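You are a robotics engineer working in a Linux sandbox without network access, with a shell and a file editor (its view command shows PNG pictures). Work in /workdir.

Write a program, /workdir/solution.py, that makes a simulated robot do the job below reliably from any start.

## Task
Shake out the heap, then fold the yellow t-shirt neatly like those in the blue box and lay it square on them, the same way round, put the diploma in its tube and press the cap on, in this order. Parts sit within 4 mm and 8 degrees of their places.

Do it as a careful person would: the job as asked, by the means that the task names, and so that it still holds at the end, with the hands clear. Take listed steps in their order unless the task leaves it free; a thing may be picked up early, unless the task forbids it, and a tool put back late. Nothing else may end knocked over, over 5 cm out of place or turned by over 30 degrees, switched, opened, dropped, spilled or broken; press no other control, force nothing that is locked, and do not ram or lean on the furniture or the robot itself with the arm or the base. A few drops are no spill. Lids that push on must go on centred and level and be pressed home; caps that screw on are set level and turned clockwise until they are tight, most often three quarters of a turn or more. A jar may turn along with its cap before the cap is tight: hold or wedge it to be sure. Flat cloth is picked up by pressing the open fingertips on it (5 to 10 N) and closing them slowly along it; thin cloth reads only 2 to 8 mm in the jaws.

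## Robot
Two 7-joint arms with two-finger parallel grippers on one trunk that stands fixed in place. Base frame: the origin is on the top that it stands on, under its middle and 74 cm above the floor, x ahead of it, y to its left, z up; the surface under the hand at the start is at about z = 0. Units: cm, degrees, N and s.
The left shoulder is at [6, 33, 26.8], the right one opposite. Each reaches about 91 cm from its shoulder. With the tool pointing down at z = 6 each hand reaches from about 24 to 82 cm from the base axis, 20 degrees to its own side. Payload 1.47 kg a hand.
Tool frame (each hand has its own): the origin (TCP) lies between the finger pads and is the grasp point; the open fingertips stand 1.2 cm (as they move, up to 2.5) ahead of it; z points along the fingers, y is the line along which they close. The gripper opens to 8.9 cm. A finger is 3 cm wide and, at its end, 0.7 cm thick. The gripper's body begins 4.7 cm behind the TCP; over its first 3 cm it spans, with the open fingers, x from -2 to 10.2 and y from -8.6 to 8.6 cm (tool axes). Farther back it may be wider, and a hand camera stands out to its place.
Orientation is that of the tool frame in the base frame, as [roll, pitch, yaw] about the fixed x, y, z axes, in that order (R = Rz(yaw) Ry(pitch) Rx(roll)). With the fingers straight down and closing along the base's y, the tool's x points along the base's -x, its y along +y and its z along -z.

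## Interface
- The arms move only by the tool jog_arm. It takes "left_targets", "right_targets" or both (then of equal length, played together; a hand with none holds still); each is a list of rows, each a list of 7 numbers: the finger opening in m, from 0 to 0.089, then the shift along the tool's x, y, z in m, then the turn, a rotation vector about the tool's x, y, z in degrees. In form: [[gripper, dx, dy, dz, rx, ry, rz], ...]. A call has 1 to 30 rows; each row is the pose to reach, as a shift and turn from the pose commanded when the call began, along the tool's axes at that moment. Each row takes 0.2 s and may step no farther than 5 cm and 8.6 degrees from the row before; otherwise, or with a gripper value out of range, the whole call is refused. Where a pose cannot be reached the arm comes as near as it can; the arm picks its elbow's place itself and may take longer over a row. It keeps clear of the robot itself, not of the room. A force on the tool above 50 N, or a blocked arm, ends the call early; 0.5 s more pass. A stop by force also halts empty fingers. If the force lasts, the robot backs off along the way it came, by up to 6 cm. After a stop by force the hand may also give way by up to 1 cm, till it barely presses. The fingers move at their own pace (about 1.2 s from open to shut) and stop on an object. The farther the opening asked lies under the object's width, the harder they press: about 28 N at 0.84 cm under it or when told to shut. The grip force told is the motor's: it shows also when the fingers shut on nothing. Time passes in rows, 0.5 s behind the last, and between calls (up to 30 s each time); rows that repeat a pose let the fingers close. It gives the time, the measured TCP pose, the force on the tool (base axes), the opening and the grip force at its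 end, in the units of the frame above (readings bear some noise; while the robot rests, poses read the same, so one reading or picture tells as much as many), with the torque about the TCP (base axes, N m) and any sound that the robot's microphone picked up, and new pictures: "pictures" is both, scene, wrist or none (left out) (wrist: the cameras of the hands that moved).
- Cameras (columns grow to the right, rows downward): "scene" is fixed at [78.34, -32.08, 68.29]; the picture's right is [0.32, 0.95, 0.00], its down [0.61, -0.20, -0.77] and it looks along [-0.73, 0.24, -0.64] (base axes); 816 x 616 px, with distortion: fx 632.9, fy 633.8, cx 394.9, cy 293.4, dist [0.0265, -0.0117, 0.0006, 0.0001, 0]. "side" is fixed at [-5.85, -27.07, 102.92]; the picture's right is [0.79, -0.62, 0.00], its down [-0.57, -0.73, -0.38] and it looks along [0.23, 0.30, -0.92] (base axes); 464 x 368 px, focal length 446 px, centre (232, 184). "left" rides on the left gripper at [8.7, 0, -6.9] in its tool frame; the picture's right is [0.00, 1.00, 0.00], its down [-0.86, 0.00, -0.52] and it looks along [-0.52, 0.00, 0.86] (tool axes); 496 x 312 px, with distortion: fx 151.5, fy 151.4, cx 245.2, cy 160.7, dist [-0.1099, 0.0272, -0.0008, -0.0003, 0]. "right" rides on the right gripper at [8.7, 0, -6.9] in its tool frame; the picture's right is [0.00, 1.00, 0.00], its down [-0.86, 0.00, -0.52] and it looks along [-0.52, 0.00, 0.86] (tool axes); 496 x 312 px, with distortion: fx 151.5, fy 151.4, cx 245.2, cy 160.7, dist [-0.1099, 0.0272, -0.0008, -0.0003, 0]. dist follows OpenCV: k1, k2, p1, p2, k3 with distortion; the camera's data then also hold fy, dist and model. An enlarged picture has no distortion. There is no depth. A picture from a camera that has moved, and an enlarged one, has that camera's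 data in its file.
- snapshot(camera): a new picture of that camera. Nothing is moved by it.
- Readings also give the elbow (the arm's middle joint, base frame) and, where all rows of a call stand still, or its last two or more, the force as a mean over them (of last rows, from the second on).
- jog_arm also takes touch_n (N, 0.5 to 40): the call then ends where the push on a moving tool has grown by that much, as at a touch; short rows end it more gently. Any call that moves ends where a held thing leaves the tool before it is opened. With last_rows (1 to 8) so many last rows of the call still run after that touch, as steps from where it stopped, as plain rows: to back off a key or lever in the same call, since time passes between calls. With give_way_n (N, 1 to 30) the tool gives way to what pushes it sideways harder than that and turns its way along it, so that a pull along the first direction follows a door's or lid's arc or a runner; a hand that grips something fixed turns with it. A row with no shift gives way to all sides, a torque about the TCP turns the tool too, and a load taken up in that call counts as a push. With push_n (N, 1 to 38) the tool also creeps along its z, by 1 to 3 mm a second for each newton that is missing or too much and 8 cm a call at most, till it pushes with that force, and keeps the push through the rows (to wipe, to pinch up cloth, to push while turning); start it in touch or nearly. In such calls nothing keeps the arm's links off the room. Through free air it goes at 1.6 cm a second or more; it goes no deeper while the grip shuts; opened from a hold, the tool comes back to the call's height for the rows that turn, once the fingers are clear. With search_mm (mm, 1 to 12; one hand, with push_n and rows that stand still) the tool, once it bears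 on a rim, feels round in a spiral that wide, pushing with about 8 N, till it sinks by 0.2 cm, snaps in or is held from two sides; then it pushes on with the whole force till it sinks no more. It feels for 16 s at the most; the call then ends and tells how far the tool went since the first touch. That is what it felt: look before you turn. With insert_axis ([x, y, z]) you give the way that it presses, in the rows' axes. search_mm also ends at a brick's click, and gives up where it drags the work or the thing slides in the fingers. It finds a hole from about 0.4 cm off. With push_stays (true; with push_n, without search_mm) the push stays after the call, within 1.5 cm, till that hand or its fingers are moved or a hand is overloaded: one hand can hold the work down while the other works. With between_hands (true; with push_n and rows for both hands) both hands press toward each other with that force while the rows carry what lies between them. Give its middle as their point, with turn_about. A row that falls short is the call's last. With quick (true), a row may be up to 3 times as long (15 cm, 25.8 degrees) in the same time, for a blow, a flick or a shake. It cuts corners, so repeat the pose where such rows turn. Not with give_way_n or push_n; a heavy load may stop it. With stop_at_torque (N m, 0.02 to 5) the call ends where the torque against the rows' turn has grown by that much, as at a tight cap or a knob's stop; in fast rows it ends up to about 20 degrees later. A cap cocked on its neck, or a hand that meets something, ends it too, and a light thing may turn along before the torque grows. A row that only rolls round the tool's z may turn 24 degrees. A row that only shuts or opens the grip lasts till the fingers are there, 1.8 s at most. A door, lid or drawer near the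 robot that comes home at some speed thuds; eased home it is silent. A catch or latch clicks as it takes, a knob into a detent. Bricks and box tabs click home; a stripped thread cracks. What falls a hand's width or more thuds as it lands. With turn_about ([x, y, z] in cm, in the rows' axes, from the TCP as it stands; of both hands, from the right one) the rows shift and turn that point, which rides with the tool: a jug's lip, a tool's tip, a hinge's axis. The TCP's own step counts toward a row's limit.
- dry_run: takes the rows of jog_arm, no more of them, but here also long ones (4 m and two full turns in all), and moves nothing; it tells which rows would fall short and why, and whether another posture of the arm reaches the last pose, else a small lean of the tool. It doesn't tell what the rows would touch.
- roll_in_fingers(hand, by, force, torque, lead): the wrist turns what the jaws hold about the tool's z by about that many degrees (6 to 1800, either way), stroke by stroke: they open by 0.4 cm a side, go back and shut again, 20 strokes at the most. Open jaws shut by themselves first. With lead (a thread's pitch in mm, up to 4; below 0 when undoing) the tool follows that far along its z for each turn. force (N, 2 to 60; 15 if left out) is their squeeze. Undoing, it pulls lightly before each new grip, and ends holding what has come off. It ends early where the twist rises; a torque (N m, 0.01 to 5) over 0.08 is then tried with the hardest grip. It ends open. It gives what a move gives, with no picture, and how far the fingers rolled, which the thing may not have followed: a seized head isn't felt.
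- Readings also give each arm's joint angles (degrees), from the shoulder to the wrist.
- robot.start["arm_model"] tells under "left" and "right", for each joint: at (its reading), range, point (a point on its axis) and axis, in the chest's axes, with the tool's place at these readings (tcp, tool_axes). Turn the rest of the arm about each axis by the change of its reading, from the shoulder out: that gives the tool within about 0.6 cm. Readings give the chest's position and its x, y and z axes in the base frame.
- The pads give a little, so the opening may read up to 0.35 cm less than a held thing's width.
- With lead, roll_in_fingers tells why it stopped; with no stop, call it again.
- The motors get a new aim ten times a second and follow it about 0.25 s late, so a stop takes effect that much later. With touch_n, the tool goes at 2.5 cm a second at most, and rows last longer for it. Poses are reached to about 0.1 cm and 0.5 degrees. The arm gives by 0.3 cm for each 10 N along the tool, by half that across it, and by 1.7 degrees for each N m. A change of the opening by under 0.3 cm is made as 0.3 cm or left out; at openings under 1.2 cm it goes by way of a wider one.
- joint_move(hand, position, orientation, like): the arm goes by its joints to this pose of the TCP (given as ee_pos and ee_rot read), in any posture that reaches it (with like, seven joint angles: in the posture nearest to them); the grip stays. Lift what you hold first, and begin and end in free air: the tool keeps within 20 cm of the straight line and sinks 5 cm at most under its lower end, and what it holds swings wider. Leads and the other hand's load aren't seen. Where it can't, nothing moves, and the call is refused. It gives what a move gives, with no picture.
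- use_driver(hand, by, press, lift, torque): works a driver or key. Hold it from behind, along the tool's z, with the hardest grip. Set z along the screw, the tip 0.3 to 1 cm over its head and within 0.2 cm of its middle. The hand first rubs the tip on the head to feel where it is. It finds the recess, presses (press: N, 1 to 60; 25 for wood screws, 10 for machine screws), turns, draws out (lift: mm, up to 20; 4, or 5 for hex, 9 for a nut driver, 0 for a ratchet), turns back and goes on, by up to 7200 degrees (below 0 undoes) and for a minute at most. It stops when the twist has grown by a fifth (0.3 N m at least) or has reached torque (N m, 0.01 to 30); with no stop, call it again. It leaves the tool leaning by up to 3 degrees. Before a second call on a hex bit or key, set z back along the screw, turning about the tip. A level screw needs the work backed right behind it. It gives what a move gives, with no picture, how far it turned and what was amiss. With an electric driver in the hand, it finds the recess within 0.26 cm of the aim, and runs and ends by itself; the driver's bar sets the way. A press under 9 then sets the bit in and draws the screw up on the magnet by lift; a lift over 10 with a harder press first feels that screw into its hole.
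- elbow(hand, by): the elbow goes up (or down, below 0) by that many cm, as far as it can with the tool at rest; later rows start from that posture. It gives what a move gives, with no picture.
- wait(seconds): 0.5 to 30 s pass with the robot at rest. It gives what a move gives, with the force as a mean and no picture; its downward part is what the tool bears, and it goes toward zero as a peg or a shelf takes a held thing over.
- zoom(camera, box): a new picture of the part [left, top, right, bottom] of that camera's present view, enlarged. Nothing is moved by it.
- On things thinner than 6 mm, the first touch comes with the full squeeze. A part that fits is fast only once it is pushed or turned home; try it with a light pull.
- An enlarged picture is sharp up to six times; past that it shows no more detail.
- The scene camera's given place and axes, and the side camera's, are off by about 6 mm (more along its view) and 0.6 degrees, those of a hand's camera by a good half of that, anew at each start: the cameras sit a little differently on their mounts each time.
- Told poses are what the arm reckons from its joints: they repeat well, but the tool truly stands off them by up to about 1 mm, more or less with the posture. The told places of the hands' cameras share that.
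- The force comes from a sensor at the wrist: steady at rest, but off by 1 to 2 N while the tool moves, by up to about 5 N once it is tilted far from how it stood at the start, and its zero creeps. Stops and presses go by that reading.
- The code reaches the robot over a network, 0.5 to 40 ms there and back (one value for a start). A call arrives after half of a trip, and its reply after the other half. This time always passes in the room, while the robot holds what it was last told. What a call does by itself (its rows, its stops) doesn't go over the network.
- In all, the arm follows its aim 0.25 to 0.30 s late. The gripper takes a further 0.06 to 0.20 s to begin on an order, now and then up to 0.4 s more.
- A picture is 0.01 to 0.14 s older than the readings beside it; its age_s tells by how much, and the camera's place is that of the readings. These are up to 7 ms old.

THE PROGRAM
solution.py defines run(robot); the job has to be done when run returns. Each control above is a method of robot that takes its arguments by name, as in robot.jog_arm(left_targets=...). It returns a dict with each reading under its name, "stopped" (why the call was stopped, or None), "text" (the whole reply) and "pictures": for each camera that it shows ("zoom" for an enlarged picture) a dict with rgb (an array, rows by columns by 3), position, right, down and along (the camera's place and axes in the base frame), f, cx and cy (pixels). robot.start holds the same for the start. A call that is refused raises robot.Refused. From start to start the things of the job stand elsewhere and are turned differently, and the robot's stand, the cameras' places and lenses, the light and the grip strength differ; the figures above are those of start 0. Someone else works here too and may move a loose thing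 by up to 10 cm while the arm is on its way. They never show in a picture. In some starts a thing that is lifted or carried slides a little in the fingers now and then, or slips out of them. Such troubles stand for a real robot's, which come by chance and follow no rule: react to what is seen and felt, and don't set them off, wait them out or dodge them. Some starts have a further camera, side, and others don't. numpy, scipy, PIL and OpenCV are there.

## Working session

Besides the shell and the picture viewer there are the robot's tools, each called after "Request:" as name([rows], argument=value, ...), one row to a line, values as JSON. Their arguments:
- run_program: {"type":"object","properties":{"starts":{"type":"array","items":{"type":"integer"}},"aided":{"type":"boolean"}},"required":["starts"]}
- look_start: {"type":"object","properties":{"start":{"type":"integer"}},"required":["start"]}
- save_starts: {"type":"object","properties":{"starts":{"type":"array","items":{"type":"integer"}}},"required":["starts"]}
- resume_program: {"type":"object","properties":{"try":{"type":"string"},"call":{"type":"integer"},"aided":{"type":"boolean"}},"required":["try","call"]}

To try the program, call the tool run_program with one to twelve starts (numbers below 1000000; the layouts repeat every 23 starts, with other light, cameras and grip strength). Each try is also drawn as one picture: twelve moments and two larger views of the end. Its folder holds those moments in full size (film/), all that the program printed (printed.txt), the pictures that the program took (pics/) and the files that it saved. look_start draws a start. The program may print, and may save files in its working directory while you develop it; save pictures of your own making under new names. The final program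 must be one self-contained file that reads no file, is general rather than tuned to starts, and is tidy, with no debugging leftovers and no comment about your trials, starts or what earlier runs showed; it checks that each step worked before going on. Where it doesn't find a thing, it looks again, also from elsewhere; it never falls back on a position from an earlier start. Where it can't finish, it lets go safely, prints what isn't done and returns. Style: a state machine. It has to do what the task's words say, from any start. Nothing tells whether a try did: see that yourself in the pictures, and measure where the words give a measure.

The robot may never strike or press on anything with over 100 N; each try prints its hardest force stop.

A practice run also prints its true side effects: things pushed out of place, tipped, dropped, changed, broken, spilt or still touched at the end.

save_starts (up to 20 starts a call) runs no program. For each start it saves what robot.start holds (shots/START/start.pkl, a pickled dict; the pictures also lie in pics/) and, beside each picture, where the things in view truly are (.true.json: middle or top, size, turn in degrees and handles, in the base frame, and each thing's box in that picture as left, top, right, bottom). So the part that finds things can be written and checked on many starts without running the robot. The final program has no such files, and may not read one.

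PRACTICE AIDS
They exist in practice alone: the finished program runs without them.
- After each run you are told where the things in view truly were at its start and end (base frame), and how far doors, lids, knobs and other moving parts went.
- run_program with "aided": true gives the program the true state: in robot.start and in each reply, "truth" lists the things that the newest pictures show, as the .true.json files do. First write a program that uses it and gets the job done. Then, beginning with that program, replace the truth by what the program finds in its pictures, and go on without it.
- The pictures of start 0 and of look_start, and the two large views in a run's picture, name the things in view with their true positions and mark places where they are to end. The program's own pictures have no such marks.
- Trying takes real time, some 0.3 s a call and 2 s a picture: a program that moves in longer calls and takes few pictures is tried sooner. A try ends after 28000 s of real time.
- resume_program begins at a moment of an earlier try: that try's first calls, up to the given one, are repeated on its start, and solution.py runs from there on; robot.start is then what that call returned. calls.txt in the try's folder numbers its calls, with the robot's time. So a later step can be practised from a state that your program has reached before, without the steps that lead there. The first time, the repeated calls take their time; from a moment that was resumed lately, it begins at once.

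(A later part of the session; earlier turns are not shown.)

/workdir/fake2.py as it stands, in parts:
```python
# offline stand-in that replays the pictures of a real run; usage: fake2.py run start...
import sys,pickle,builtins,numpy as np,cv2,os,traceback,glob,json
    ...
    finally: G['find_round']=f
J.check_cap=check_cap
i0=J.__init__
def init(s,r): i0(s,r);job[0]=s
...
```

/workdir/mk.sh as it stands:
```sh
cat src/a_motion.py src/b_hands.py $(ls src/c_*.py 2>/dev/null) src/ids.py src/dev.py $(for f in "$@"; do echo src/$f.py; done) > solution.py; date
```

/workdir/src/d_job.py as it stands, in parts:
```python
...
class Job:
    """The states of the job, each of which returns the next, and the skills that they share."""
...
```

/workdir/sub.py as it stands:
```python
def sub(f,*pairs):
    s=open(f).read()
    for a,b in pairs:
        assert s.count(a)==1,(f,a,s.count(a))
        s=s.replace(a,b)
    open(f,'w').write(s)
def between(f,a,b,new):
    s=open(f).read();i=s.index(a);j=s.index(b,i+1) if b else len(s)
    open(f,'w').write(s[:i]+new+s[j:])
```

Request:
run_program(starts=[100,101,102,103,104,105,106,107,108,109,110,111], aided=true)

```text
start 100: the program ran to its end; ended at 13 s after 8 calls; force stops 0; side effects: none; picture: runs/017_start100/film.png
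truly, at the start (base frame, cm): yellow t-shirt middle [17.2, -12.8, 3.2], its own corners (two of the hem, then the upper outer ends) [[25.1, -12.4, 0.2], [17.9, -13.3, 0.1], [12.2, -3.0, 0.1], [22.7, -20.5, 0.1]], the middle of its top edge [8.8, -10.6, 0.5], 20% lying open; rolled diploma middle [41.0, -18.4, 8.0], turned 0.0 degrees; gold tube cap middle [41.0, -26.9, 1.6], turned 0.0 degrees; blue diploma tube middle [41.0, -9.9, 8.5], turned 0.0 degrees; diploma board middle [41.0, -17.9, 2.3], turned 0.0 degrees
truly, at the end (base frame, cm): yellow t-shirt middle [17.2, -12.8, 3.2], its own corners (two of the hem, then the upper outer ends) [[25.1, -12.4, 0.2], [17.9, -13.3, 0.1], [12.2, -3.0, 0.1], [22.7, -20.5, 0.1]], the middle of its top edge [8.8, -10.6, 0.5], 20% lying open; rolled diploma middle [41.0, -18.4, 8.0], turned 0.0 degrees; gold tube cap middle [41.0, -26.9, 1.6], turned 0.0 degrees; tea towel middle [34.2, 29.2, 2.6], its own corners [[36.4, 26.7, 0.2], [31.9, 42.9, 0.0], [39.6, 35.1, 1.2], [39.0, 15.2, 0.1]], 17% lying open; blue diploma tube middle [41.0, -9.9, 8.5], turned 0.0 degrees; diploma board middle [41.0, -17.9, 2.3], turned 0.0 degrees
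KeyError('<lambda>')

start 101: the program ran to its end; ended at 13 s after 8 calls; force stops 0; side effects: none; picture: runs/017_start101/film.png
truly, at the start (base frame, cm): yellow t-shirt middle [17.2, -12.8, 3.2], its own corners (two of the hem, then the upper outer ends) [[25.1, -12.4, 0.2], [17.9, -13.3, 0.1], [12.2, -3.0, 0.1], [22.7, -20.5, 0.1]], the middle of its top edge [8.8, -10.6, 0.5], 20% lying open; rolled diploma middle [41.0, -18.4, 8.0], turned 0.0 degrees; gold tube cap middle [41.0, -26.9, 1.6], turned 0.0 degrees; blue diploma tube middle [41.0, -9.9, 8.5], turned 0.0 degrees; diploma board middle [41.0, -17.9, 2.3], turned 0.0 degrees; tea towel middle [34.2, 29.2, 2.6], its own corners [[36.4, 26.7, 0.2], [31.9, 42.9, 0.0], [39.6, 35.1, 1.2], [39.0, 15.2, 0.1]], 17% lying open
truly, at the end (base frame, cm): yellow t-shirt middle [17.2, -12.8, 3.2], its own corners (two of the hem, then the upper outer ends) [[25.1, -12.4, 0.2], [17.9, -13.3, 0.1], [12.2, -3.0, 0.1], [22.7, -20.5, 0.1]], the middle of its top edge [8.8, -10.6, 0.5], 20% lying open; rolled diploma middle [41.0, -18.4, 8.0], turned 0.0 degrees; gold tube cap middle [41.0, -26.9, 1.6], turned 0.0 degrees; tea towel middle [34.2, 29.2, 2.6], its own corners [[36.4, 26.7, 0.2], [31.9, 42.9, 0.0], [39.6, 35.1, 1.2], [39.0, 15.2, 0.1]], 17% lying open; blue diploma tube middle [41.0, -9.9, 8.5], turned 0.0 degrees; diploma board middle [41.0, -17.9, 2.3], turned 0.0 degrees
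KeyError('<lambda>')

start 102: the program ran to its end; ended at 13 s after 8 calls; force stops 0; side effects: none; picture: runs/017_start102/film.png
truly, at the start (base frame, cm): yellow t-shirt middle [17.8, -11.0, 3.2], its own corners (two of the hem, then the upper outer ends) [[9.9, -11.5, 0.2], [17.1, -10.6, 0.1], [22.7, -20.8, 0.1], [12.3, -3.3, 0.1]], the middle of its top edge [26.2, -13.2, 0.5], 20% lying open; rolled diploma middle [41.0, -18.4, 8.0], turned 0.0 degrees; gold tube cap middle [41.0, -26.9, 1.6], turned 0.0 degrees; blue diploma tube middle [41.0, -9.9, 8.5], turned 0.0 degrees; diploma board middle [41.0, -17.9, 2.3], turned 0.0 degrees
truly, at the end (base frame, cm): yellow t-shirt middle [17.8, -11.0, 3.2], its own corners (two of the hem, then the upper outer ends) [[9.9, -11.5, 0.2], [17.1, -10.6, 0.1], [22.7, -20.8, 0.1], [12.3, -3.3, 0.1]], the middle of its top edge [26.2, -13.2, 0.5], 20% lying open; rolled diploma middle [41.0, -18.4, 8.0], turned 0.0 degrees; gold tube cap middle [41.0, -26.9, 1.6], turned 0.0 degrees; tea towel middle [34.2, 29.2, 2.6], its own corners [[36.4, 26.7, 0.2], [31.9, 42.9, 0.0], [39.6, 35.1, 1.2], [39.0, 15.2, 0.1]], 17% lying open; blue diploma tube middle [41.0, -9.9, 8.5], turned 0.0 degrees; diploma board middle [41.0, -17.9, 2.3], turned 0.0 degrees
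KeyError('<lambda>')

start 103: the program ran to its end; ended at 13 s after 8 calls; force stops 0; side effects: none; picture: runs/017_start103/film.png
truly, at the start (base frame, cm): yellow t-shirt middle [17.8, -11.0, 3.2], its own corners (two of the hem, then the upper outer ends) [[9.9, -11.5, 0.2], [17.1, -10.6, 0.1], [22.7, -20.8, 0.1], [12.3, -3.3, 0.1]], the middle of its top edge [26.2, -13.2, 0.5], 20% lying open; rolled diploma middle [41.0, -18.4, 8.0], turned 0.0 degrees; gold tube cap middle [41.0, -26.9, 1.6], turned 0.0 degrees; blue diploma tube middle [41.0, -9.9, 8.5], turned 0.0 degrees; diploma board middle [41.0, -17.9, 2.3], turned 0.0 degrees
truly, at the end (base frame, cm): yellow t-shirt middle [17.8, -11.0, 3.2], its own corners (two of the hem, then the upper outer ends) [[9.9, -11.5, 0.2], [17.1, -10.6, 0.1], [22.7, -20.8, 0.1], [12.3, -3.3, 0.1]], the middle of its top edge [26.2, -13.2, 0.5], 20% lying open; rolled diploma middle [41.0, -18.4, 8.0], turned 0.0 degrees; gold tube cap middle [41.0, -26.9, 1.6], turned 0.0 degrees; tea towel middle [34.2, 29.2, 2.6], its own corners [[36.4, 26.7, 0.2], [31.9, 42.9, 0.0], [39.6, 35.1, 1.2], [39.0, 15.2, 0.1]], 17% lying open; blue diploma tube middle [41.0, -9.9, 8.5], turned 0.0 degrees; diploma board middle [41.0, -17.9, 2.3], turned 0.0 degrees
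KeyError('<lambda>')

start 104: the program ran to its end; ended at 13 s after 8 calls; force stops 0; side effects: none; picture: runs/017_start104/film.png
truly, at the start (base frame, cm): yellow t-shirt middle [17.2, -12.8, 3.2], its own corners (two of the hem, then the upper outer ends) [[25.1, -12.4, 0.2], [17.9, -13.3, 0.1], [12.2, -3.0, 0.1], [22.7, -20.5, 0.1]], the middle of its top edge [8.8, -10.6, 0.5], 20% lying open; rolled diploma middle [41.0, -18.4, 8.0], turned 0.0 degrees; gold tube cap middle [41.0, -26.9, 1.6], turned 0.0 degrees; blue diploma tube middle [41.0, -9.9, 8.5], turned 0.0 degrees; diploma board middle [41.0, -17.9, 2.3], turned 0.0 degrees
truly, at the end (base frame, cm): yellow t-shirt middle [17.2, -12.8, 3.2], its own corners (two of the hem, then the upper outer ends) [[25.1, -12.4, 0.2], [17.9, -13.3, 0.1], [12.2, -3.0, 0.1], [22.7, -20.5, 0.1]], the middle of its top edge [8.8, -10.6, 0.5], 20% lying open; rolled diploma middle [41.0, -18.4, 8.0], turned 0.0 degrees; gold tube cap middle [41.0, -26.9, 1.6], turned 0.0 degrees; tea towel middle [34.2, 29.2, 2.6], its own corners [[36.4, 26.7, 0.2], [31.9, 42.9, 0.0], [39.6, 35.1, 1.2], [39.0, 15.2, 0.1]], 17% lying open; blue diploma tube middle [41.0, -9.9, 8.5], turned 0.0 degrees; diploma board middle [41.0, -17.9, 2.3], turned 0.0 degrees
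KeyError('<lambda>')

start 105: the program ran to its end; ended at 13 s after 8 calls; force stops 0; side effects: none; picture: runs/017_start105/film.png
truly, at the start (base frame, cm): yellow t-shirt middle [17.2, -12.8, 3.2], its own corners (two of the hem, then the upper outer ends) [[25.1, -12.4, 0.2], [17.9, -13.3, 0.1], [12.2, -3.0, 0.1], [22.7, -20.5, 0.1]], the middle of its top edge [8.8, -10.6, 0.5], 20% lying open; rolled diploma middle [41.0, -18.4, 8.0], turned 0.0 degrees; gold tube cap middle [41.0, -26.9, 1.6], turned 0.0 degrees; blue diploma tube middle [41.0, -9.9, 8.5], turned 0.0 degrees; diploma board middle [41.0, -17.9, 2.3], turned 0.0 degrees
truly, at the end (base frame, cm): yellow t-shirt middle [17.2, -12.8, 3.2], its own corners (two of the hem, then the upper outer ends) [[25.1, -12.4, 0.2], [17.9, -13.3, 0.1], [12.2, -3.0, 0.1], [22.7, -20.5, 0.1]], the middle of its top edge [8.8, -10.6, 0.5], 20% lying open; rolled diploma middle [41.0, -18.4, 8.0], turned 0.0 degrees; gold tube cap middle [41.0, -26.9, 1.6], turned 0.0 degrees; tea towel middle [34.2, 29.2, 2.6], its own corners [[36.4, 26.7, 0.2], [31.9, 42.9, 0.0], [39.6, 35.1, 1.2], [39.0, 15.2, 0.1]], 17% lying open; blue diploma tube middle [41.0, -9.9, 8.5], turned 0.0 degrees; diploma board middle [41.0, -17.9, 2.3], turned 0.0 degrees
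KeyError('<lambda>')

start 106: the program ran to its end; ended at 13 s after 8 calls; force stops 0; side effects: none; picture: runs/017_start106/film.png
truly, at the start (base frame, cm): yellow t-shirt middle [17.2, -12.8, 3.2], its own corners (two of the hem, then the upper outer ends) [[25.1, -12.4, 0.2], [17.9, -13.3, 0.1], [12.2, -3.0, 0.1], [22.7, -20.5, 0.1]], the middle of its top edge [8.8, -10.6, 0.5], 20% lying open; rolled diploma middle [41.0, -18.4, 8.0], turned 0.0 degrees; gold tube cap middle [41.0, -26.9, 1.6], turned 0.0 degrees; blue diploma tube middle [41.0, -9.9, 8.5], turned 0.0 degrees; diploma board middle [41.0, -17.9, 2.3], turned 0.0 degrees
truly, at the end (base frame, cm): yellow t-shirt middle [17.2, -12.8, 3.2], its own corners (two of the hem, then the upper outer ends) [[25.1, -12.4, 0.2], [17.9, -13.3, 0.1], [12.2, -3.0, 0.1], [22.7, -20.5, 0.1]], the middle of its top edge [8.8, -10.6, 0.5], 20% lying open; rolled diploma middle [41.0, -18.4, 8.0], turned 0.0 degrees; gold tube cap middle [41.0, -26.9, 1.6], turned 0.0 degrees; tea towel middle [34.2, 29.2, 2.6], its own corners [[36.4, 26.7, 0.2], [31.9, 42.9, 0.0], [39.6, 35.1, 1.2], [39.0, 15.2, 0.1]], 17% lying open; blue diploma tube middle [41.0, -9.9, 8.5], turned 0.0 degrees; diploma board middle [41.0, -17.9, 2.3], turned 0.0 degrees
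KeyError('<lambda>')

start 107: the program ran to its end; ended at 13 s after 8 calls; force stops 0; side effects: none; picture: runs/017_start107/film.png
truly, at the start (base frame, cm): yellow t-shirt middle [17.8, -11.0, 3.2], its own corners (two of the hem, then the upper outer ends) [[9.9, -11.5, 0.2], [17.1, -10.6, 0.1], [22.7, -20.8, 0.1], [12.3, -3.3, 0.1]], the middle of its top edge [26.2, -13.2, 0.5], 20% lying open; rolled diploma middle [41.0, -18.4, 8.0], turned 0.0 degrees; gold tube cap middle [41.0, -26.9, 1.6], turned 0.0 degrees; blue diploma tube middle [41.0, -9.9, 8.5], turned 0.0 degrees; diploma board middle [41.0, -17.9, 2.3], turned 0.0 degrees
truly, at the end (base frame, cm): yellow t-shirt middle [17.8, -11.0, 3.2], its own corners (two of the hem, then the upper outer ends) [[9.9, -11.5, 0.2], [17.1, -10.6, 0.1], [22.7, -20.8, 0.1], [12.3, -3.3, 0.1]], the middle of its top edge [26.2, -13.2, 0.5], 20% lying open; rolled diploma middle [41.0, -18.4, 8.0], turned 0.0 degrees; gold tube cap middle [41.0, -26.9, 1.6], turned 0.0 degrees; tea towel middle [34.2, 29.2, 2.6], its own corners [[36.4, 26.7, 0.2], [31.9, 42.9, 0.0], [39.6, 35.1, 1.2], [39.0, 15.2, 0.1]], 17% lying open; blue diploma tube middle [41.0, -9.9, 8.5], turned 0.0 degrees; diploma board middle [41.0, -17.9, 2.3], turned 0.0 degrees
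KeyError('<lambda>')

start 108: the program ran to its end; ended at 13 s after 8 calls; force stops 0; side effects: none; picture: runs/017_start108/film.png
truly, at the start (base frame, cm): yellow t-shirt middle [17.2, -12.8, 3.2], its own corners (two of the hem, then the upper outer ends) [[25.1, -12.4, 0.2], [17.9, -13.3, 0.1], [12.2, -3.0, 0.1], [22.7, -20.5, 0.1]], the middle of its top edge [8.8, -10.6, 0.5], 20% lying open; rolled diploma middle [41.0, -18.4, 8.0], turned 0.0 degrees; gold tube cap middle [41.0, -26.9, 1.6], turned 0.0 degrees; blue diploma tube middle [41.0, -9.9, 8.5], turned 0.0 degrees; diploma board middle [41.0, -17.9, 2.3], turned 0.0 degrees
truly, at the end (base frame, cm): yellow t-shirt middle [17.2, -12.8, 3.2], its own corners (two of the hem, then the upper outer ends) [[25.1, -12.4, 0.2], [17.9, -13.3, 0.1], [12.2, -3.0, 0.1], [22.7, -20.5, 0.1]], the middle of its top edge [8.8, -10.6, 0.5], 20% lying open; rolled diploma middle [41.0, -18.4, 8.0], turned 0.0 degrees; gold tube cap middle [41.0, -26.9, 1.6], turned 0.0 degrees; tea towel middle [34.2, 29.2, 2.6], its own corners [[36.4, 26.7, 0.2], [31.9, 42.9, 0.0], [39.6, 35.1, 1.2], [39.0, 15.2, 0.1]], 17% lying open; blue diploma tube middle [41.0, -9.9, 8.5], turned 0.0 degrees; diploma board middle [41.0, -17.9, 2.3], turned 0.0 degrees
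KeyError('<lambda>')

start 109: the program ran to its end; ended at 13 s after 8 calls; force stops 0; side effects: none; picture: runs/017_start109/film.png
truly, at the start (base frame, cm): yellow t-shirt middle [17.8, -11.0, 3.2], its own corners (two of the hem, then the upper outer ends) [[9.9, -11.5, 0.2], [17.1, -10.6, 0.1], [22.7, -20.8, 0.1], [12.3, -3.3, 0.1]], the middle of its top edge [26.2, -13.2, 0.5], 20% lying open; rolled diploma middle [41.0, -18.4, 8.0], turned 0.0 degrees; gold tube cap middle [41.0, -26.9, 1.6], turned 0.0 degrees; blue diploma tube middle [41.0, -9.9, 8.5], turned 0.0 degrees; diploma board middle [41.0, -17.9, 2.3], turned 0.0 degrees
truly, at the end (base frame, cm): yellow t-shirt middle [17.8, -11.0, 3.2], its own corners (two of the hem, then the upper outer ends) [[9.9, -11.5, 0.2], [17.1, -10.6, 0.1], [22.7, -20.8, 0.1], [12.3, -3.3, 0.1]], the middle of its top edge [26.2, -13.2, 0.5], 20% lying open; rolled diploma middle [41.0, -18.4, 8.0], turned 0.0 degrees; gold tube cap middle [41.0, -26.9, 1.6], turned 0.0 degrees; tea towel middle [34.2, 29.2, 2.6], its own corners [[36.4, 26.7, 0.2], [31.9, 42.9, 0.0], [39.6, 35.1, 1.2], [39.0, 15.2, 0.1]], 17% lying open; blue diploma tube middle [41.0, -9.9, 8.5], turned 0.0 degrees; diploma board middle [41.0, -17.9, 2.3], turned 0.0 degrees
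KeyError('<lambda>')

start 110: the program ran to its end; ended at 13 s after 8 calls; force stops 0; side effects: none; picture: runs/017_start110/film.png
truly, at the start (base frame, cm): yellow t-shirt middle [17.8, -11.0, 3.2], its own corners (two of the hem, then the upper outer ends) [[9.9, -11.5, 0.2], [17.1, -10.6, 0.1], [22.7, -20.8, 0.1], [12.3, -3.3, 0.1]], the middle of its top edge [26.2, -13.2, 0.5], 20% lying open; rolled diploma middle [41.0, -18.4, 8.0], turned 0.0 degrees; gold tube cap middle [41.0, -26.9, 1.6], turned 0.0 degrees; blue diploma tube middle [41.0, -9.9, 8.5], turned 0.0 degrees; diploma board middle [41.0, -17.9, 2.3], turned 0.0 degrees; tea towel middle [34.2, 29.2, 2.6], its own corners [[36.4, 26.7, 0.2], [31.9, 42.9, 0.0], [39.6, 35.1, 1.2], [39.0, 15.2, 0.1]], 17% lying open
truly, at the end (base frame, cm): yellow t-shirt middle [17.8, -11.0, 3.2], its own corners (two of the hem, then the upper outer ends) [[9.9, -11.5, 0.2], [17.1, -10.6, 0.1], [22.7, -20.8, 0.1], [12.3, -3.3, 0.1]], the middle of its top edge [26.2, -13.2, 0.5], 20% lying open; rolled diploma middle [41.0, -18.4, 8.0], turned 0.0 degrees; gold tube cap middle [41.0, -26.9, 1.6], turned 0.0 degrees; tea towel middle [34.2, 29.2, 2.6], its own corners [[36.4, 26.7, 0.2], [31.9, 42.9, 0.0], [39.6, 35.1, 1.2], [39.0, 15.2, 0.1]], 17% lying open; blue diploma tube middle [41.0, -9.9, 8.5], turned 0.0 degrees; diploma board middle [41.0, -17.9, 2.3], turned 0.0 degrees
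KeyError('<lambda>')

start 111: the program ran to its end; ended at 13 s after 8 calls; force stops 0; side effects: none; picture: runs/017_start111/film.png
truly, at the start (base frame, cm): yellow t-shirt middle [17.2, -12.8, 3.2], its own corners (two of the hem, then the upper outer ends) [[25.1, -12.4, 0.2], [17.9, -13.3, 0.1], [12.2, -3.0, 0.1], [22.7, -20.5, 0.1]], the middle of its top edge [8.8, -10.6, 0.5], 20% lying open; rolled diploma middle [41.0, -18.4, 8.0], turned 0.0 degrees; gold tube cap middle [41.0, -26.9, 1.6], turned 0.0 degrees; blue diploma tube middle [41.0, -9.9, 8.5], turned 0.0 degrees; diploma board middle [41.0, -17.9, 2.3], turned 0.0 degrees
truly, at the end (base frame, cm): yellow t-shirt middle [17.2, -12.8, 3.2], its own corners (two of the hem, then the upper outer ends) [[25.1, -12.4, 0.2], [17.9, -13.3, 0.1], [12.2, -3.0, 0.1], [22.7, -20.5, 0.1]], the middle of its top edge [8.8, -10.6, 0.5], 20% lying open; rolled diploma middle [41.0, -18.4, 8.0], turned 0.0 degrees; gold tube cap middle [41.0, -26.9, 1.6], turned 0.0 degrees; tea towel middle [34.2, 29.2, 2.6], its own corners [[36.4, 26.7, 0.2], [31.9, 42.9, 0.0], [39.6, 35.1, 1.2], [39.0, 15.2, 0.1]], 17% lying open; blue diploma tube middle [41.0, -9.9, 8.5], turned 0.0 degrees; diploma board middle [41.0, -17.9, 2.3], turned 0.0 degrees
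KeyError('<lambda>')
```

```bash
cd /workdir && cat > src/nocloth.py <<'E'
def assess(s): return s.insert_diploma
Job.assess=assess
E
python - <<'E'
from sub import *
sub('fake2.py',("J.check_cap=check_cap\n","J.feel_height=lambda s,t:.8\n"))
E
sh mk.sh d_job dev2 nocloth; python fake2.py 015 12 | grep -v '^\[' | cut -c1-100
```

```text
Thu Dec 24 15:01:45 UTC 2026
--- 12
VAR 12 {'bite': 7, 'drag': 1.5, 'lean': 20, 'roll': 40, 'less': 8, 'off': 140, 'open': 5, 'push': 9,
STATE survey
   site 21.6 -2.0 93.0
STATE assess
STATE insert_diploma
   located tube [41.22, -9.45, 16.3] [41.22, -9.45, 16.3]
   located diploma [41.09, -18.2, 15.4] [41.09, -18.2, 15.4]
STATE put_cap_on
   located tube [41.22, -9.45, 16.3] [41.22, -9.45, 16.3]
   located cap [41.09, -26.7, 2.5] [41.09, -26.7, 2.5]
   snapped False False
STATE check_cap
Not done: the t-shirt is not folded neatly on the pile
```

Request:
run_program(starts=[100,101,102,103,104,105,106,107,108,109,110,111], aided=true)

```text
start 100: the program ran to its end; ended at 93 s after 63 calls; force stops 0; side effects: none; picture: runs/018_start100/film.png
truly, at the start (base frame, cm): yellow t-shirt middle [17.2, -12.8, 3.2], its own corners (two of the hem, then the upper outer ends) [[25.1, -12.4, 0.2], [17.9, -13.3, 0.1], [12.2, -3.0, 0.1], [22.7, -20.5, 0.1]], the middle of its top edge [8.8, -10.6, 0.5], 20% lying open; rolled diploma middle [41.0, -18.4, 8.0], turned 0.0 degrees; gold tube cap middle [41.0, -26.9, 1.6], turned 0.0 degrees; blue diploma tube middle [41.0, -9.9, 8.5], turned 0.0 degrees; diploma board middle [41.0, -17.9, 2.3], turned 0.0 degrees
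truly, at the end (base frame, cm): yellow t-shirt middle [17.2, -12.8, 3.2], its own corners (two of the hem, then the upper outer ends) [[25.1, -12.4, 0.2], [17.9, -13.3, 0.1], [12.2, -3.0, 0.1], [22.7, -20.5, 0.1]], the middle of its top edge [8.8, -10.6, 0.5], 20% lying open; rolled diploma middle [41.0, -9.8, 8.4], turned 3.0 degrees; gold tube cap middle [41.1, -9.8, 16.1], turned 1.0 degrees; blue diploma tube middle [41.1, -9.8, 8.5], turned 1.0 degrees; tea towel middle [34.2, 29.2, 2.6], its own corners [[36.4, 26.7, 0.2], [31.9, 42.9, 0.0], [39.6, 35.1, 1.2], [39.0, 15.2, 0.1]], 17% lying open; diploma board middle [41.0, -17.9, 2.3], turned 0.0 degrees

start 101: the program ran to its end; ended at 114 s after 78 calls; force stops 0; side effects: none; picture: runs/018_start101/film.png
truly, at the start (base frame, cm): yellow t-shirt middle [17.2, -12.8, 3.2], its own corners (two of the hem, then the upper outer ends) [[25.1, -12.4, 0.2], [17.9, -13.3, 0.1], [12.2, -3.0, 0.1], [22.7, -20.5, 0.1]], the middle of its top edge [8.8, -10.6, 0.5], 20% lying open; rolled diploma middle [41.0, -18.4, 8.0], turned 0.0 degrees; gold tube cap middle [41.0, -26.9, 1.6], turned 0.0 degrees; blue diploma tube middle [41.0, -9.9, 8.5], turned 0.0 degrees; diploma board middle [41.0, -17.9, 2.3], turned 0.0 degrees; tea towel middle [34.2, 29.2, 2.6], its own corners [[36.4, 26.7, 0.2], [31.9, 42.9, 0.0], [39.6, 35.1, 1.2], [39.0, 15.2, 0.1]], 17% lying open
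truly, at the end (base frame, cm): yellow t-shirt middle [17.2, -12.8, 3.2], its own corners (two of the hem, then the upper outer ends) [[25.1, -12.4, 0.2], [17.9, -13.3, 0.1], [12.2, -3.0, 0.1], [22.7, -20.5, 0.1]], the middle of its top edge [8.8, -10.6, 0.5], 20% lying open; rolled diploma middle [41.2, -10.0, 8.4], turned 0.0 degrees; gold tube cap middle [41.1, -9.8, 16.1], turned 2.0 degrees; blue diploma tube middle [41.1, -9.8, 8.5], turned 1.0 degrees; tea towel middle [34.2, 29.2, 2.6], its own corners [[36.4, 26.7, 0.2], [31.9, 42.9, 0.0], [39.6, 35.1, 1.2], [39.0, 15.2, 0.1]], 17% lying open; diploma board middle [41.1, -17.9, 2.3], turned 0.0 degrees

start 102: the program ran to its end; ended at 90 s after 62 calls; force stops 0; side effects: none; picture: runs/018_start102/film.png
truly, at the start (base frame, cm): yellow t-shirt middle [17.8, -11.0, 3.2], its own corners (two of the hem, then the upper outer ends) [[9.9, -11.5, 0.2], [17.1, -10.6, 0.1], [22.7, -20.8, 0.1], [12.3, -3.3, 0.1]], the middle of its top edge [26.2, -13.2, 0.5], 20% lying open; rolled diploma middle [41.0, -18.4, 8.0], turned 0.0 degrees; gold tube cap middle [41.0, -26.9, 1.6], turned 0.0 degrees; blue diploma tube middle [41.0, -9.9, 8.5], turned 0.0 degrees; diploma board middle [41.0, -17.9, 2.3], turned 0.0 degrees
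truly, at the end (base frame, cm): yellow t-shirt middle [17.8, -11.0, 3.2], its own corners (two of the hem, then the upper outer ends) [[9.9, -11.5, 0.2], [17.1, -10.6, 0.1], [22.7, -20.8, 0.1], [12.3, -3.3, 0.1]], the middle of its top edge [26.2, -13.2, 0.5], 20% lying open; rolled diploma middle [41.2, -9.8, 8.4], turned 3.0 degrees; gold tube cap middle [41.2, -9.8, 16.1], turned 2.0 degrees; blue diploma tube middle [41.2, -9.8, 8.5], turned 2.0 degrees; tea towel middle [34.2, 29.2, 2.6], its own corners [[36.4, 26.7, 0.2], [31.9, 42.9, 0.0], [39.6, 35.1, 1.2], [39.0, 15.2, 0.1]], 17% lying open; diploma board middle [41.1, -17.9, 2.3], turned 0.0 degrees

start 103: the program ran to its end; ended at 90 s after 62 calls; force stops 0; side effects: none; picture: runs/018_start103/film.png
truly, at the start (base frame, cm): yellow t-shirt middle [17.8, -11.0, 3.2], its own corners (two of the hem, then the upper outer ends) [[9.9, -11.5, 0.2], [17.1, -10.6, 0.1], [22.7, -20.8, 0.1], [12.3, -3.3, 0.1]], the middle of its top edge [26.2, -13.2, 0.5], 20% lying open; rolled diploma middle [41.0, -18.4, 8.0], turned 0.0 degrees; gold tube cap middle [41.0, -26.9, 1.6], turned 0.0 degrees; blue diploma tube middle [41.0, -9.9, 8.5], turned 0.0 degrees; diploma board middle [41.0, -17.9, 2.3], turned 0.0 degrees
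truly, at the end (base frame, cm): yellow t-shirt middle [17.8, -11.0, 3.2], its own corners (two of the hem, then the upper outer ends) [[9.9, -11.5, 0.2], [17.1, -10.6, 0.1], [22.7, -20.8, 0.1], [12.3, -3.3, 0.1]], the middle of its top edge [26.2, -13.2, 0.5], 20% lying open; rolled diploma middle [41.1, -9.7, 8.4], turned 2.0 degrees; gold tube cap middle [41.1, -9.9, 16.1], turned 3.0 degrees; blue diploma tube middle [41.1, -9.9, 8.5], turned 2.0 degrees; tea towel middle [34.2, 29.2, 2.6], its own corners [[36.4, 26.7, 0.2], [31.9, 42.9, 0.0], [39.6, 35.1, 1.2], [39.0, 15.2, 0.1]], 17% lying open; diploma board middle [41.0, -17.9, 2.3], turned 0.0 degrees

start 104: the program ran to its end; ended at 92 s after 62 calls; force stops 0; side effects: none; picture: runs/018_start104/film.png
truly, at the start (base frame, cm): yellow t-shirt middle [17.2, -12.8, 3.2], its own corners (two of the hem, then the upper outer ends) [[25.1, -12.4, 0.2], [17.9, -13.3, 0.1], [12.2, -3.0, 0.1], [22.7, -20.5, 0.1]], the middle of its top edge [8.8, -10.6, 0.5], 20% lying open; rolled diploma middle [41.0, -18.4, 8.0], turned 0.0 degrees; gold tube cap middle [41.0, -26.9, 1.6], turned 0.0 degrees; blue diploma tube middle [41.0, -9.9, 8.5], turned 0.0 degrees; diploma board middle [41.0, -17.9, 2.3], turned 0.0 degrees
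truly, at the end (base frame, cm): yellow t-shirt middle [17.2, -12.8, 3.2], its own corners (two of the hem, then the upper outer ends) [[25.1, -12.4, 0.2], [17.9, -13.3, 0.1], [12.2, -3.0, 0.1], [22.7, -20.5, 0.1]], the middle of its top edge [8.8, -10.6, 0.5], 20% lying open; rolled diploma middle [41.1, -9.9, 8.4], turned 3.0 degrees; gold tube cap middle [41.1, -9.9, 16.1], turned 3.0 degrees; blue diploma tube middle [41.1, -9.9, 8.5], turned 2.0 degrees; tea towel middle [34.2, 29.2, 2.6], its own corners [[36.4, 26.7, 0.2], [31.9, 42.9, 0.0], [39.6, 35.1, 1.2], [39.0, 15.2, 0.1]], 17% lying open; diploma board middle [41.0, -17.9, 2.3], turned 0.0 degrees

start 105: the program ran to its end; ended at 89 s after 62 calls; force stops 0; side effects: none; picture: runs/018_start105/film.png
truly, at the start (base frame, cm): yellow t-shirt middle [17.2, -12.8, 3.2], its own corners (two of the hem, then the upper outer ends) [[25.1, -12.4, 0.2], [17.9, -13.3, 0.1], [12.2, -3.0, 0.1], [22.7, -20.5, 0.1]], the middle of its top edge [8.8, -10.6, 0.5], 20% lying open; rolled diploma middle [41.0, -18.4, 8.0], turned 0.0 degrees; gold tube cap middle [41.0, -26.9, 1.6], turned 0.0 degrees; blue diploma tube middle [41.0, -9.9, 8.5], turned 0.0 degrees; diploma board middle [41.0, -17.9, 2.3], turned 0.0 degrees
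truly, at the end (base frame, cm): yellow t-shirt middle [17.2, -12.8, 3.2], its own corners (two of the hem, then the upper outer ends) [[25.1, -12.4, 0.2], [17.9, -13.3, 0.1], [12.2, -3.0, 0.1], [22.7, -20.5, 0.1]], the middle of its top edge [8.8, -10.6, 0.5], 20% lying open; rolled diploma middle [41.1, -10.0, 8.4], turned 3.0 degrees; gold tube cap middle [41.1, -9.9, 16.1], turned 3.0 degrees; blue diploma tube middle [41.1, -9.9, 8.5], turned 3.0 degrees; tea towel middle [34.2, 29.2, 2.6], its own corners [[36.4, 26.7, 0.2], [31.9, 42.9, 0.0], [39.6, 35.1, 1.2], [39.0, 15.2, 0.1]], 17% lying open; diploma board middle [41.0, -17.9, 2.3], turned 0.0 degrees

start 106: the program ran to its end; ended at 94 s after 63 calls; force stops 0; side effects: none; picture: runs/018_start106/film.png
truly, at the start (base frame, cm): yellow t-shirt middle [17.2, -12.8, 3.2], its own corners (two of the hem, then the upper outer ends) [[25.1, -12.4, 0.2], [17.9, -13.3, 0.1], [12.2, -3.0, 0.1], [22.7, -20.5, 0.1]], the middle of its top edge [8.8, -10.6, 0.5], 20% lying open; rolled diploma middle [41.0, -18.4, 8.0], turned 0.0 degrees; gold tube cap middle [41.0, -26.9, 1.6], turned 0.0 degrees; blue diploma tube middle [41.0, -9.9, 8.5], turned 0.0 degrees; diploma board middle [41.0, -17.9, 2.3], turned 0.0 degrees
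truly, at the end (base frame, cm): yellow t-shirt middle [17.2, -12.8, 3.2], its own corners (two of the hem, then the upper outer ends) [[25.1, -12.4, 0.2], [17.9, -13.3, 0.1], [12.2, -3.0, 0.1], [22.7, -20.5, 0.1]], the middle of its top edge [8.8, -10.6, 0.5], 20% lying open; rolled diploma middle [41.2, -9.9, 8.4], turned 2.0 degrees; gold tube cap middle [41.1, -9.9, 16.1], turned 1.0 degrees; blue diploma tube middle [41.1, -9.9, 8.5], turned 1.0 degrees; tea towel middle [34.2, 29.2, 2.6], its own corners [[36.4, 26.7, 0.2], [31.9, 42.9, 0.0], [39.6, 35.1, 1.2], [39.0, 15.2, 0.1]], 17% lying open; diploma board middle [41.0, -17.9, 2.3], turned 0.0 degrees

start 107: the program ran to its end; ended at 93 s after 62 calls; force stops 0; side effects: none; picture: runs/018_start107/film.png
truly, at the start (base frame, cm): yellow t-shirt middle [17.8, -11.0, 3.2], its own corners (two of the hem, then the upper outer ends) [[9.9, -11.5, 0.2], [17.1, -10.6, 0.1], [22.7, -20.8, 0.1], [12.3, -3.3, 0.1]], the middle of its top edge [26.2, -13.2, 0.5], 20% lying open; rolled diploma middle [41.0, -18.4, 8.0], turned 0.0 degrees; gold tube cap middle [41.0, -26.9, 1.6], turned 0.0 degrees; blue diploma tube middle [41.0, -9.9, 8.5], turned 0.0 degrees; diploma board middle [41.0, -17.9, 2.3], turned 0.0 degrees
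truly, at the end (base frame, cm): yellow t-shirt middle [17.8, -11.0, 3.2], its own corners (two of the hem, then the upper outer ends) [[9.9, -11.5, 0.2], [17.1, -10.6, 0.1], [22.7, -20.8, 0.1], [12.3, -3.3, 0.1]], the middle of its top edge [26.2, -13.2, 0.5], 20% lying open; rolled diploma middle [41.1, -9.9, 8.4], turned 2.0 degrees; gold tube cap middle [41.1, -9.9, 16.1], turned 2.0 degrees; blue diploma tube middle [41.1, -9.9, 8.5], turned 2.0 degrees; tea towel middle [34.2, 29.2, 2.6], its own corners [[36.4, 26.7, 0.2], [31.9, 42.9, 0.0], [39.6, 35.1, 1.2], [39.0, 15.2, 0.1]], 17% lying open; diploma board middle [41.1, -17.9, 2.3], turned 0.0 degrees

start 108: the program ran to its end; ended at 91 s after 62 calls; force stops 0; side effects: none; picture: runs/018_start108/film.png
truly, at the start (base frame, cm): yellow t-shirt middle [17.2, -12.8, 3.2], its own corners (two of the hem, then the upper outer ends) [[25.1, -12.4, 0.2], [17.9, -13.3, 0.1], [12.2, -3.0, 0.1], [22.7, -20.5, 0.1]], the middle of its top edge [8.8, -10.6, 0.5], 20% lying open; rolled diploma middle [41.0, -18.4, 8.0], turned 0.0 degrees; gold tube cap middle [41.0, -26.9, 1.6], turned 0.0 degrees; blue diploma tube middle [41.0, -9.9, 8.5], turned 0.0 degrees; diploma board middle [41.0, -17.9, 2.3], turned 0.0 degrees
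truly, at the end (base frame, cm): yellow t-shirt middle [17.2, -12.8, 3.2], its own corners (two of the hem, then the upper outer ends) [[25.1, -12.4, 0.2], [17.9, -13.3, 0.1], [12.2, -3.0, 0.1], [22.7, -20.5, 0.1]], the middle of its top edge [8.8, -10.6, 0.5], 20% lying open; rolled diploma middle [41.1, -9.9, 8.4], turned 2.0 degrees; gold tube cap middle [41.1, -9.9, 16.1], turned 2.0 degrees; blue diploma tube middle [41.1, -9.9, 8.5], turned 2.0 degrees; tea towel middle [34.2, 29.2, 2.6], its own corners [[36.4, 26.7, 0.2], [31.9, 42.9, 0.0], [39.6, 35.1, 1.2], [39.0, 15.2, 0.1]], 17% lying open; diploma board middle [41.0, -17.9, 2.3], turned 0.0 degrees

start 109: the program ran to its end; ended at 95 s after 62 calls; force stops 0; side effects: none; picture: runs/018_start109/film.png
truly, at the start (base frame, cm): yellow t-shirt middle [17.8, -11.0, 3.2], its own corners (two of the hem, then the upper outer ends) [[9.9, -11.5, 0.2], [17.1, -10.6, 0.1], [22.7, -20.8, 0.1], [12.3, -3.3, 0.1]], the middle of its top edge [26.2, -13.2, 0.5], 20% lying open; rolled diploma middle [41.0, -18.4, 8.0], turned 0.0 degrees; gold tube cap middle [41.0, -26.9, 1.6], turned 0.0 degrees; blue diploma tube middle [41.0, -9.9, 8.5], turned 0.0 degrees; diploma board middle [41.0, -17.9, 2.3], turned 0.0 degrees
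truly, at the end (base frame, cm): yellow t-shirt middle [17.8, -11.0, 3.2], its own corners (two of the hem, then the upper outer ends) [[9.9, -11.5, 0.2], [17.1, -10.6, 0.1], [22.7, -20.8, 0.1], [12.3, -3.3, 0.1]], the middle of its top edge [26.2, -13.2, 0.5], 20% lying open; rolled diploma middle [41.2, -9.8, 8.4], turned 2.0 degrees; gold tube cap middle [41.1, -9.9, 16.1], turned 3.0 degrees; blue diploma tube middle [41.1, -9.9, 8.5], turned 1.0 degrees; tea towel middle [34.2, 29.2, 2.6], its own corners [[36.4, 26.7, 0.2], [31.9, 42.9, 0.0], [39.6, 35.1, 1.2], [39.0, 15.2, 0.1]], 17% lying open; diploma board middle [41.0, -17.9, 2.3], turned 0.0 degrees

start 110: the program ran to its end; ended at 91 s after 62 calls; force stops 0; side effects: none; picture: runs/018_start110/film.png
truly, at the start (base frame, cm): yellow t-shirt middle [17.8, -11.0, 3.2], its own corners (two of the hem, then the upper outer ends) [[9.9, -11.5, 0.2], [17.1, -10.6, 0.1], [22.7, -20.8, 0.1], [12.3, -3.3, 0.1]], the middle of its top edge [26.2, -13.2, 0.5], 20% lying open; rolled diploma middle [41.0, -18.4, 8.0], turned 0.0 degrees; gold tube cap middle [41.0, -26.9, 1.6], turned 0.0 degrees; blue diploma tube middle [41.0, -9.9, 8.5], turned 0.0 degrees; diploma board middle [41.0, -17.9, 2.3], turned 0.0 degrees; tea towel middle [34.2, 29.2, 2.6], its own corners [[36.4, 26.7, 0.2], [31.9, 42.9, 0.0], [39.6, 35.1, 1.2], [39.0, 15.2, 0.1]], 17% lying open
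truly, at the end (base frame, cm): yellow t-shirt middle [17.8, -11.0, 3.2], its own corners (two of the hem, then the upper outer ends) [[9.9, -11.5, 0.2], [17.1, -10.6, 0.1], [22.7, -20.8, 0.1], [12.3, -3.3, 0.1]], the middle of its top edge [26.2, -13.2, 0.5], 20% lying open; rolled diploma middle [41.0, -9.9, 8.4], turned 3.0 degrees; gold tube cap middle [41.1, -9.9, 16.1], turned 2.0 degrees; blue diploma tube middle [41.1, -9.9, 8.5], turned 2.0 degrees; tea towel middle [34.2, 29.2, 2.6], its own corners [[36.4, 26.7, 0.2], [31.9, 42.9, 0.0], [39.6, 35.1, 1.2], [39.0, 15.2, 0.1]], 17% lying open; diploma board middle [41.0, -17.9, 2.3], turned 0.0 degrees

start 111: the program ran to its end; ended at 92 s after 62 calls; force stops 0; side effects: none; picture: runs/018_start111/film.png
truly, at the start (base frame, cm): yellow t-shirt middle [17.2, -12.8, 3.2], its own corners (two of the hem, then the upper outer ends) [[25.1, -12.4, 0.2], [17.9, -13.3, 0.1], [12.2, -3.0, 0.1], [22.7, -20.5, 0.1]], the middle of its top edge [8.8, -10.6, 0.5], 20% lying open; rolled diploma middle [41.0, -18.4, 8.0], turned 0.0 degrees; gold tube cap middle [41.0, -26.9, 1.6], turned 0.0 degrees; blue diploma tube middle [41.0, -9.9, 8.5], turned 0.0 degrees; diploma board middle [41.0, -17.9, 2.3], turned 0.0 degrees
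truly, at the end (base frame, cm): yellow t-shirt middle [17.2, -12.8, 3.2], its own corners (two of the hem, then the upper outer ends) [[25.1, -12.4, 0.2], [17.9, -13.3, 0.1], [12.2, -3.0, 0.1], [22.7, -20.5, 0.1]], the middle of its top edge [8.8, -10.6, 0.5], 20% lying open; rolled diploma middle [41.2, -9.8, 8.4], turned 3.0 degrees; gold tube cap middle [41.1, -9.9, 16.1], turned 10.0 degrees; blue diploma tube middle [41.1, -9.9, 8.5], turned 3.0 degrees; tea towel middle [34.2, 29.2, 2.6], its own corners [[36.4, 26.7, 0.2], [31.9, 42.9, 0.0], [39.6, 35.1, 1.2], [39.0, 15.2, 0.1]], 17% lying open; diploma board middle [41.0, -17.9, 2.3], turned 0.0 degrees
```

```bash
cd /workdir; sed -n '/STATE insert/,$p' runs/018_start101/log.txt | grep -v truth | grep -v '\] lo' | cut -c1-150; grep -h -E 'snapped|EXC|Not done: the [dc]' runs/018_*/log.txt | sort | uniq -c;  grep -h 'feel_height.*touch' runs/018_*/log.txt | cut -d' ' -f3 | cut -d, -f3| tr '\n' ' '
```

```text
STATE insert_diploma
   located tube [40.86, -10.4, 16.3] [40.9, -9.57, 16.3]
   located diploma [40.86, -17.98, 15.4] [40.9, -18.77, 15.4]
[30.0|73] take r:[40.9,-18.5,17.0] [-60,0,0] F[-0.2,0.2,-0.1] w4.44 <0 3.3>  
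[32.2|76] take r:[40.8,-18.4,13.1] [-60,0,0] F[0.0,0.2,0.1] w4.44   
[34.0|81] take r:[40.8,-18.3,13.0] [-59,0,0] F[-0.2,0.2,-0.1] w2.64   
[36.9|89] take r:[40.9,-9.9,31.2] [-60,0,0] F[-0.2,0.1,-0.2] w2.64   
[37.7|91] insert_diploma r:[40.8,-10.0,30.2] [-60,0,0] F[-0.2,0.0,0.0] w2.64   
[39.9|98] insert_diploma r:[40.9,-10.1,26.2] [-60,0,0] F[0.1,0.1,-0.1] w2.64   
[44.2|108] insert_diploma r:[40.9,-10.0,16.7] [-60,0,0] F[0.2,0.0,-0.1] w2.64   
[45.4|113] insert_diploma r:[40.9,-10.0,16.7] [-60,0,0] F[0.1,0.0,-0.1] w4.51   
[46.4|114] insert_diploma r:[40.9,-10.0,21.7] [-60,0,0] F[0.2,0.0,-0.3] w4.51   
STATE put_cap_on
   located tube [40.63, -10.19, 16.3] [41.21, -9.73, 16.3]
   located cap [41.15, -26.57, 2.5] [40.69, -27.23, 2.5]
[62.1|154] take r:[41.0,-26.8,5.0] [-60,0,0] F[-0.1,0.6,0.0] w6.19 <0 3.3>  
[64.2|157] take r:[40.9,-27.0,1.1] [-60,0,0] F[0.1,0.3,-0.1] w6.19   
[66.0|160] take r:[40.9,-27.0,1.1] [-60,0,0] F[0.1,0.4,0.0] w4.37   
[69.7|170] take r:[40.9,-9.9,19.3] [-60,0,0] F[0.0,0.3,-0.4] w4.37   
[70.5|172] put_cap_on r:[40.9,-10.1,17.8] [-60,0,0] F[0.1,0.4,-0.1] w4.37   
[72.9|177] put_cap_on r:[41.0,-9.9,15.7] [-60,0,0] F[0.0,0.2,0.9] w4.37  stopped in row 9 (right hand): touch 
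[75.5|187] press r:[41.3,-9.8,14.6] [-60,-1,0] F[-3.3,-1.9,21.3] w4.37 MISS1.1   
   snapped True False
[77.5|192] put_cap_on r:[41.2,-9.8,14.7] [-60,0,0] F[-0.1,0.2,-0.2] w6.43   
[78.5|193] put_cap_on r:[41.0,-9.9,19.5] [-60,0,0] F[-0.2,0.1,0.2] w6.43 MISS1.2   
STATE check_cap
[79.8|197] check_cap r:[40.9,-10.0,20.2] [-60,0,0] F[-0.1,0.3,-0.1] w1.51 <0 3.3>  
[80.6|198] feel_height r:[40.9,-9.9,19.3] [-60,0,0] F[0.2,0.2,0.0] w1.51   
[83.0|201] feel_height r:[40.9,-9.9,17.1] [-60,0,0] F[-0.1,0.5,0.8] w1.51  stopped in row 10 (right hand): touch 
[85.6|208] press r:[41.2,-9.8,17.1] [-60,0,0] F[-5.5,-2.0,30.2] w1.63   
[86.4|211] feel_height r:[40.6,-10.1,17.7] [-60,0,0] F[0.0,0.1,-0.2] w1.51  stopped in row 1 (right hand): the held thing left the tool 
EXC check_cap: stopped in row 1 (right hand): the held thing left the tool; the commanded pose is now the measured one
[90.7|216] open_up l:[44.0,22.0,28.0] [-30,0,0] F[0.1,-0.2,-0.2] w8.88 r:[40.6,-10.1,17.7] [-60,0,0] F[0.1,0.2,-0.3] w4.00   
[91.8|219] open_up r:[40.6,-10.1,22.8] [-60,0,0] F[-0.2,0.3,0.0] w4.04   
[99.3|233] limber_up l:[44.0,22.0,28.0] [-30,0,0] F[0.1,0.0,-0.2] w8.88   
[101.1|237] limber_up r:[30.1,-20.0,32.0] [30,0,0] F[-0.2,0.4,0.0] w8.88   
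STATE check_cap
[102.7|239] check_cap r:[40.9,-10.0,20.3] [30,0,0] F[0.0,0.2,-0.1] w1.44 <0 3.3>  
[103.5|241] feel_height r:[41.0,-10.0,19.4] [30,0,0] F[0.1,0.4,-0.3] w1.44   
[105.9|245] feel_height r:[40.9,-10.0,17.2] [30,0,0] F[-0.2,0.2,0.9] w1.44  stopped in row 10 (right hand): touch 
[108.5|251] press r:[41.3,-9.8,17.1] [30,0,0] F[-6.0,-3.2,30.4] w1.48   
[109.2|254] feel_height r:[40.5,-10.1,17.6] [30,0,0] F[-0.1,0.5,-0.1] w1.44 MISS1.8   
[110.0|255] feel_height r:[40.9,-10.0,19.3] [30,-1,0] F[0.0,0.1,0.0] w1.44   
[112.5|258] feel_height r:[41.0,-9.9,17.2] [30,0,0] F[0.2,0.2,0.8] w1.44  stopped in row 10 (right hand): touch 
[113.7|260] check_cap r:[40.9,-10.0,28.3] [30,-1,0] F[0.1,0.5,-0.6] w1.44   
Not done: the t-shirt is not folded neatly on the pile
     12    snapped True False
      1 EXC check_cap: stopped in row 1 (right hand): the held thing left the tool; the commanded pose is now the measured one
17.2] 17.2] 17.1] 17.2] 17.2] 17.1] 17.1] 17.2] 17.1] 17.1] 17.1] 17.1] 17.1] 17.1] 17.1] 17.2] 17.2] 17.1] 17.1] 17.2] 17.2] 17.1] 17.1] 17.2] 17.2] 
```

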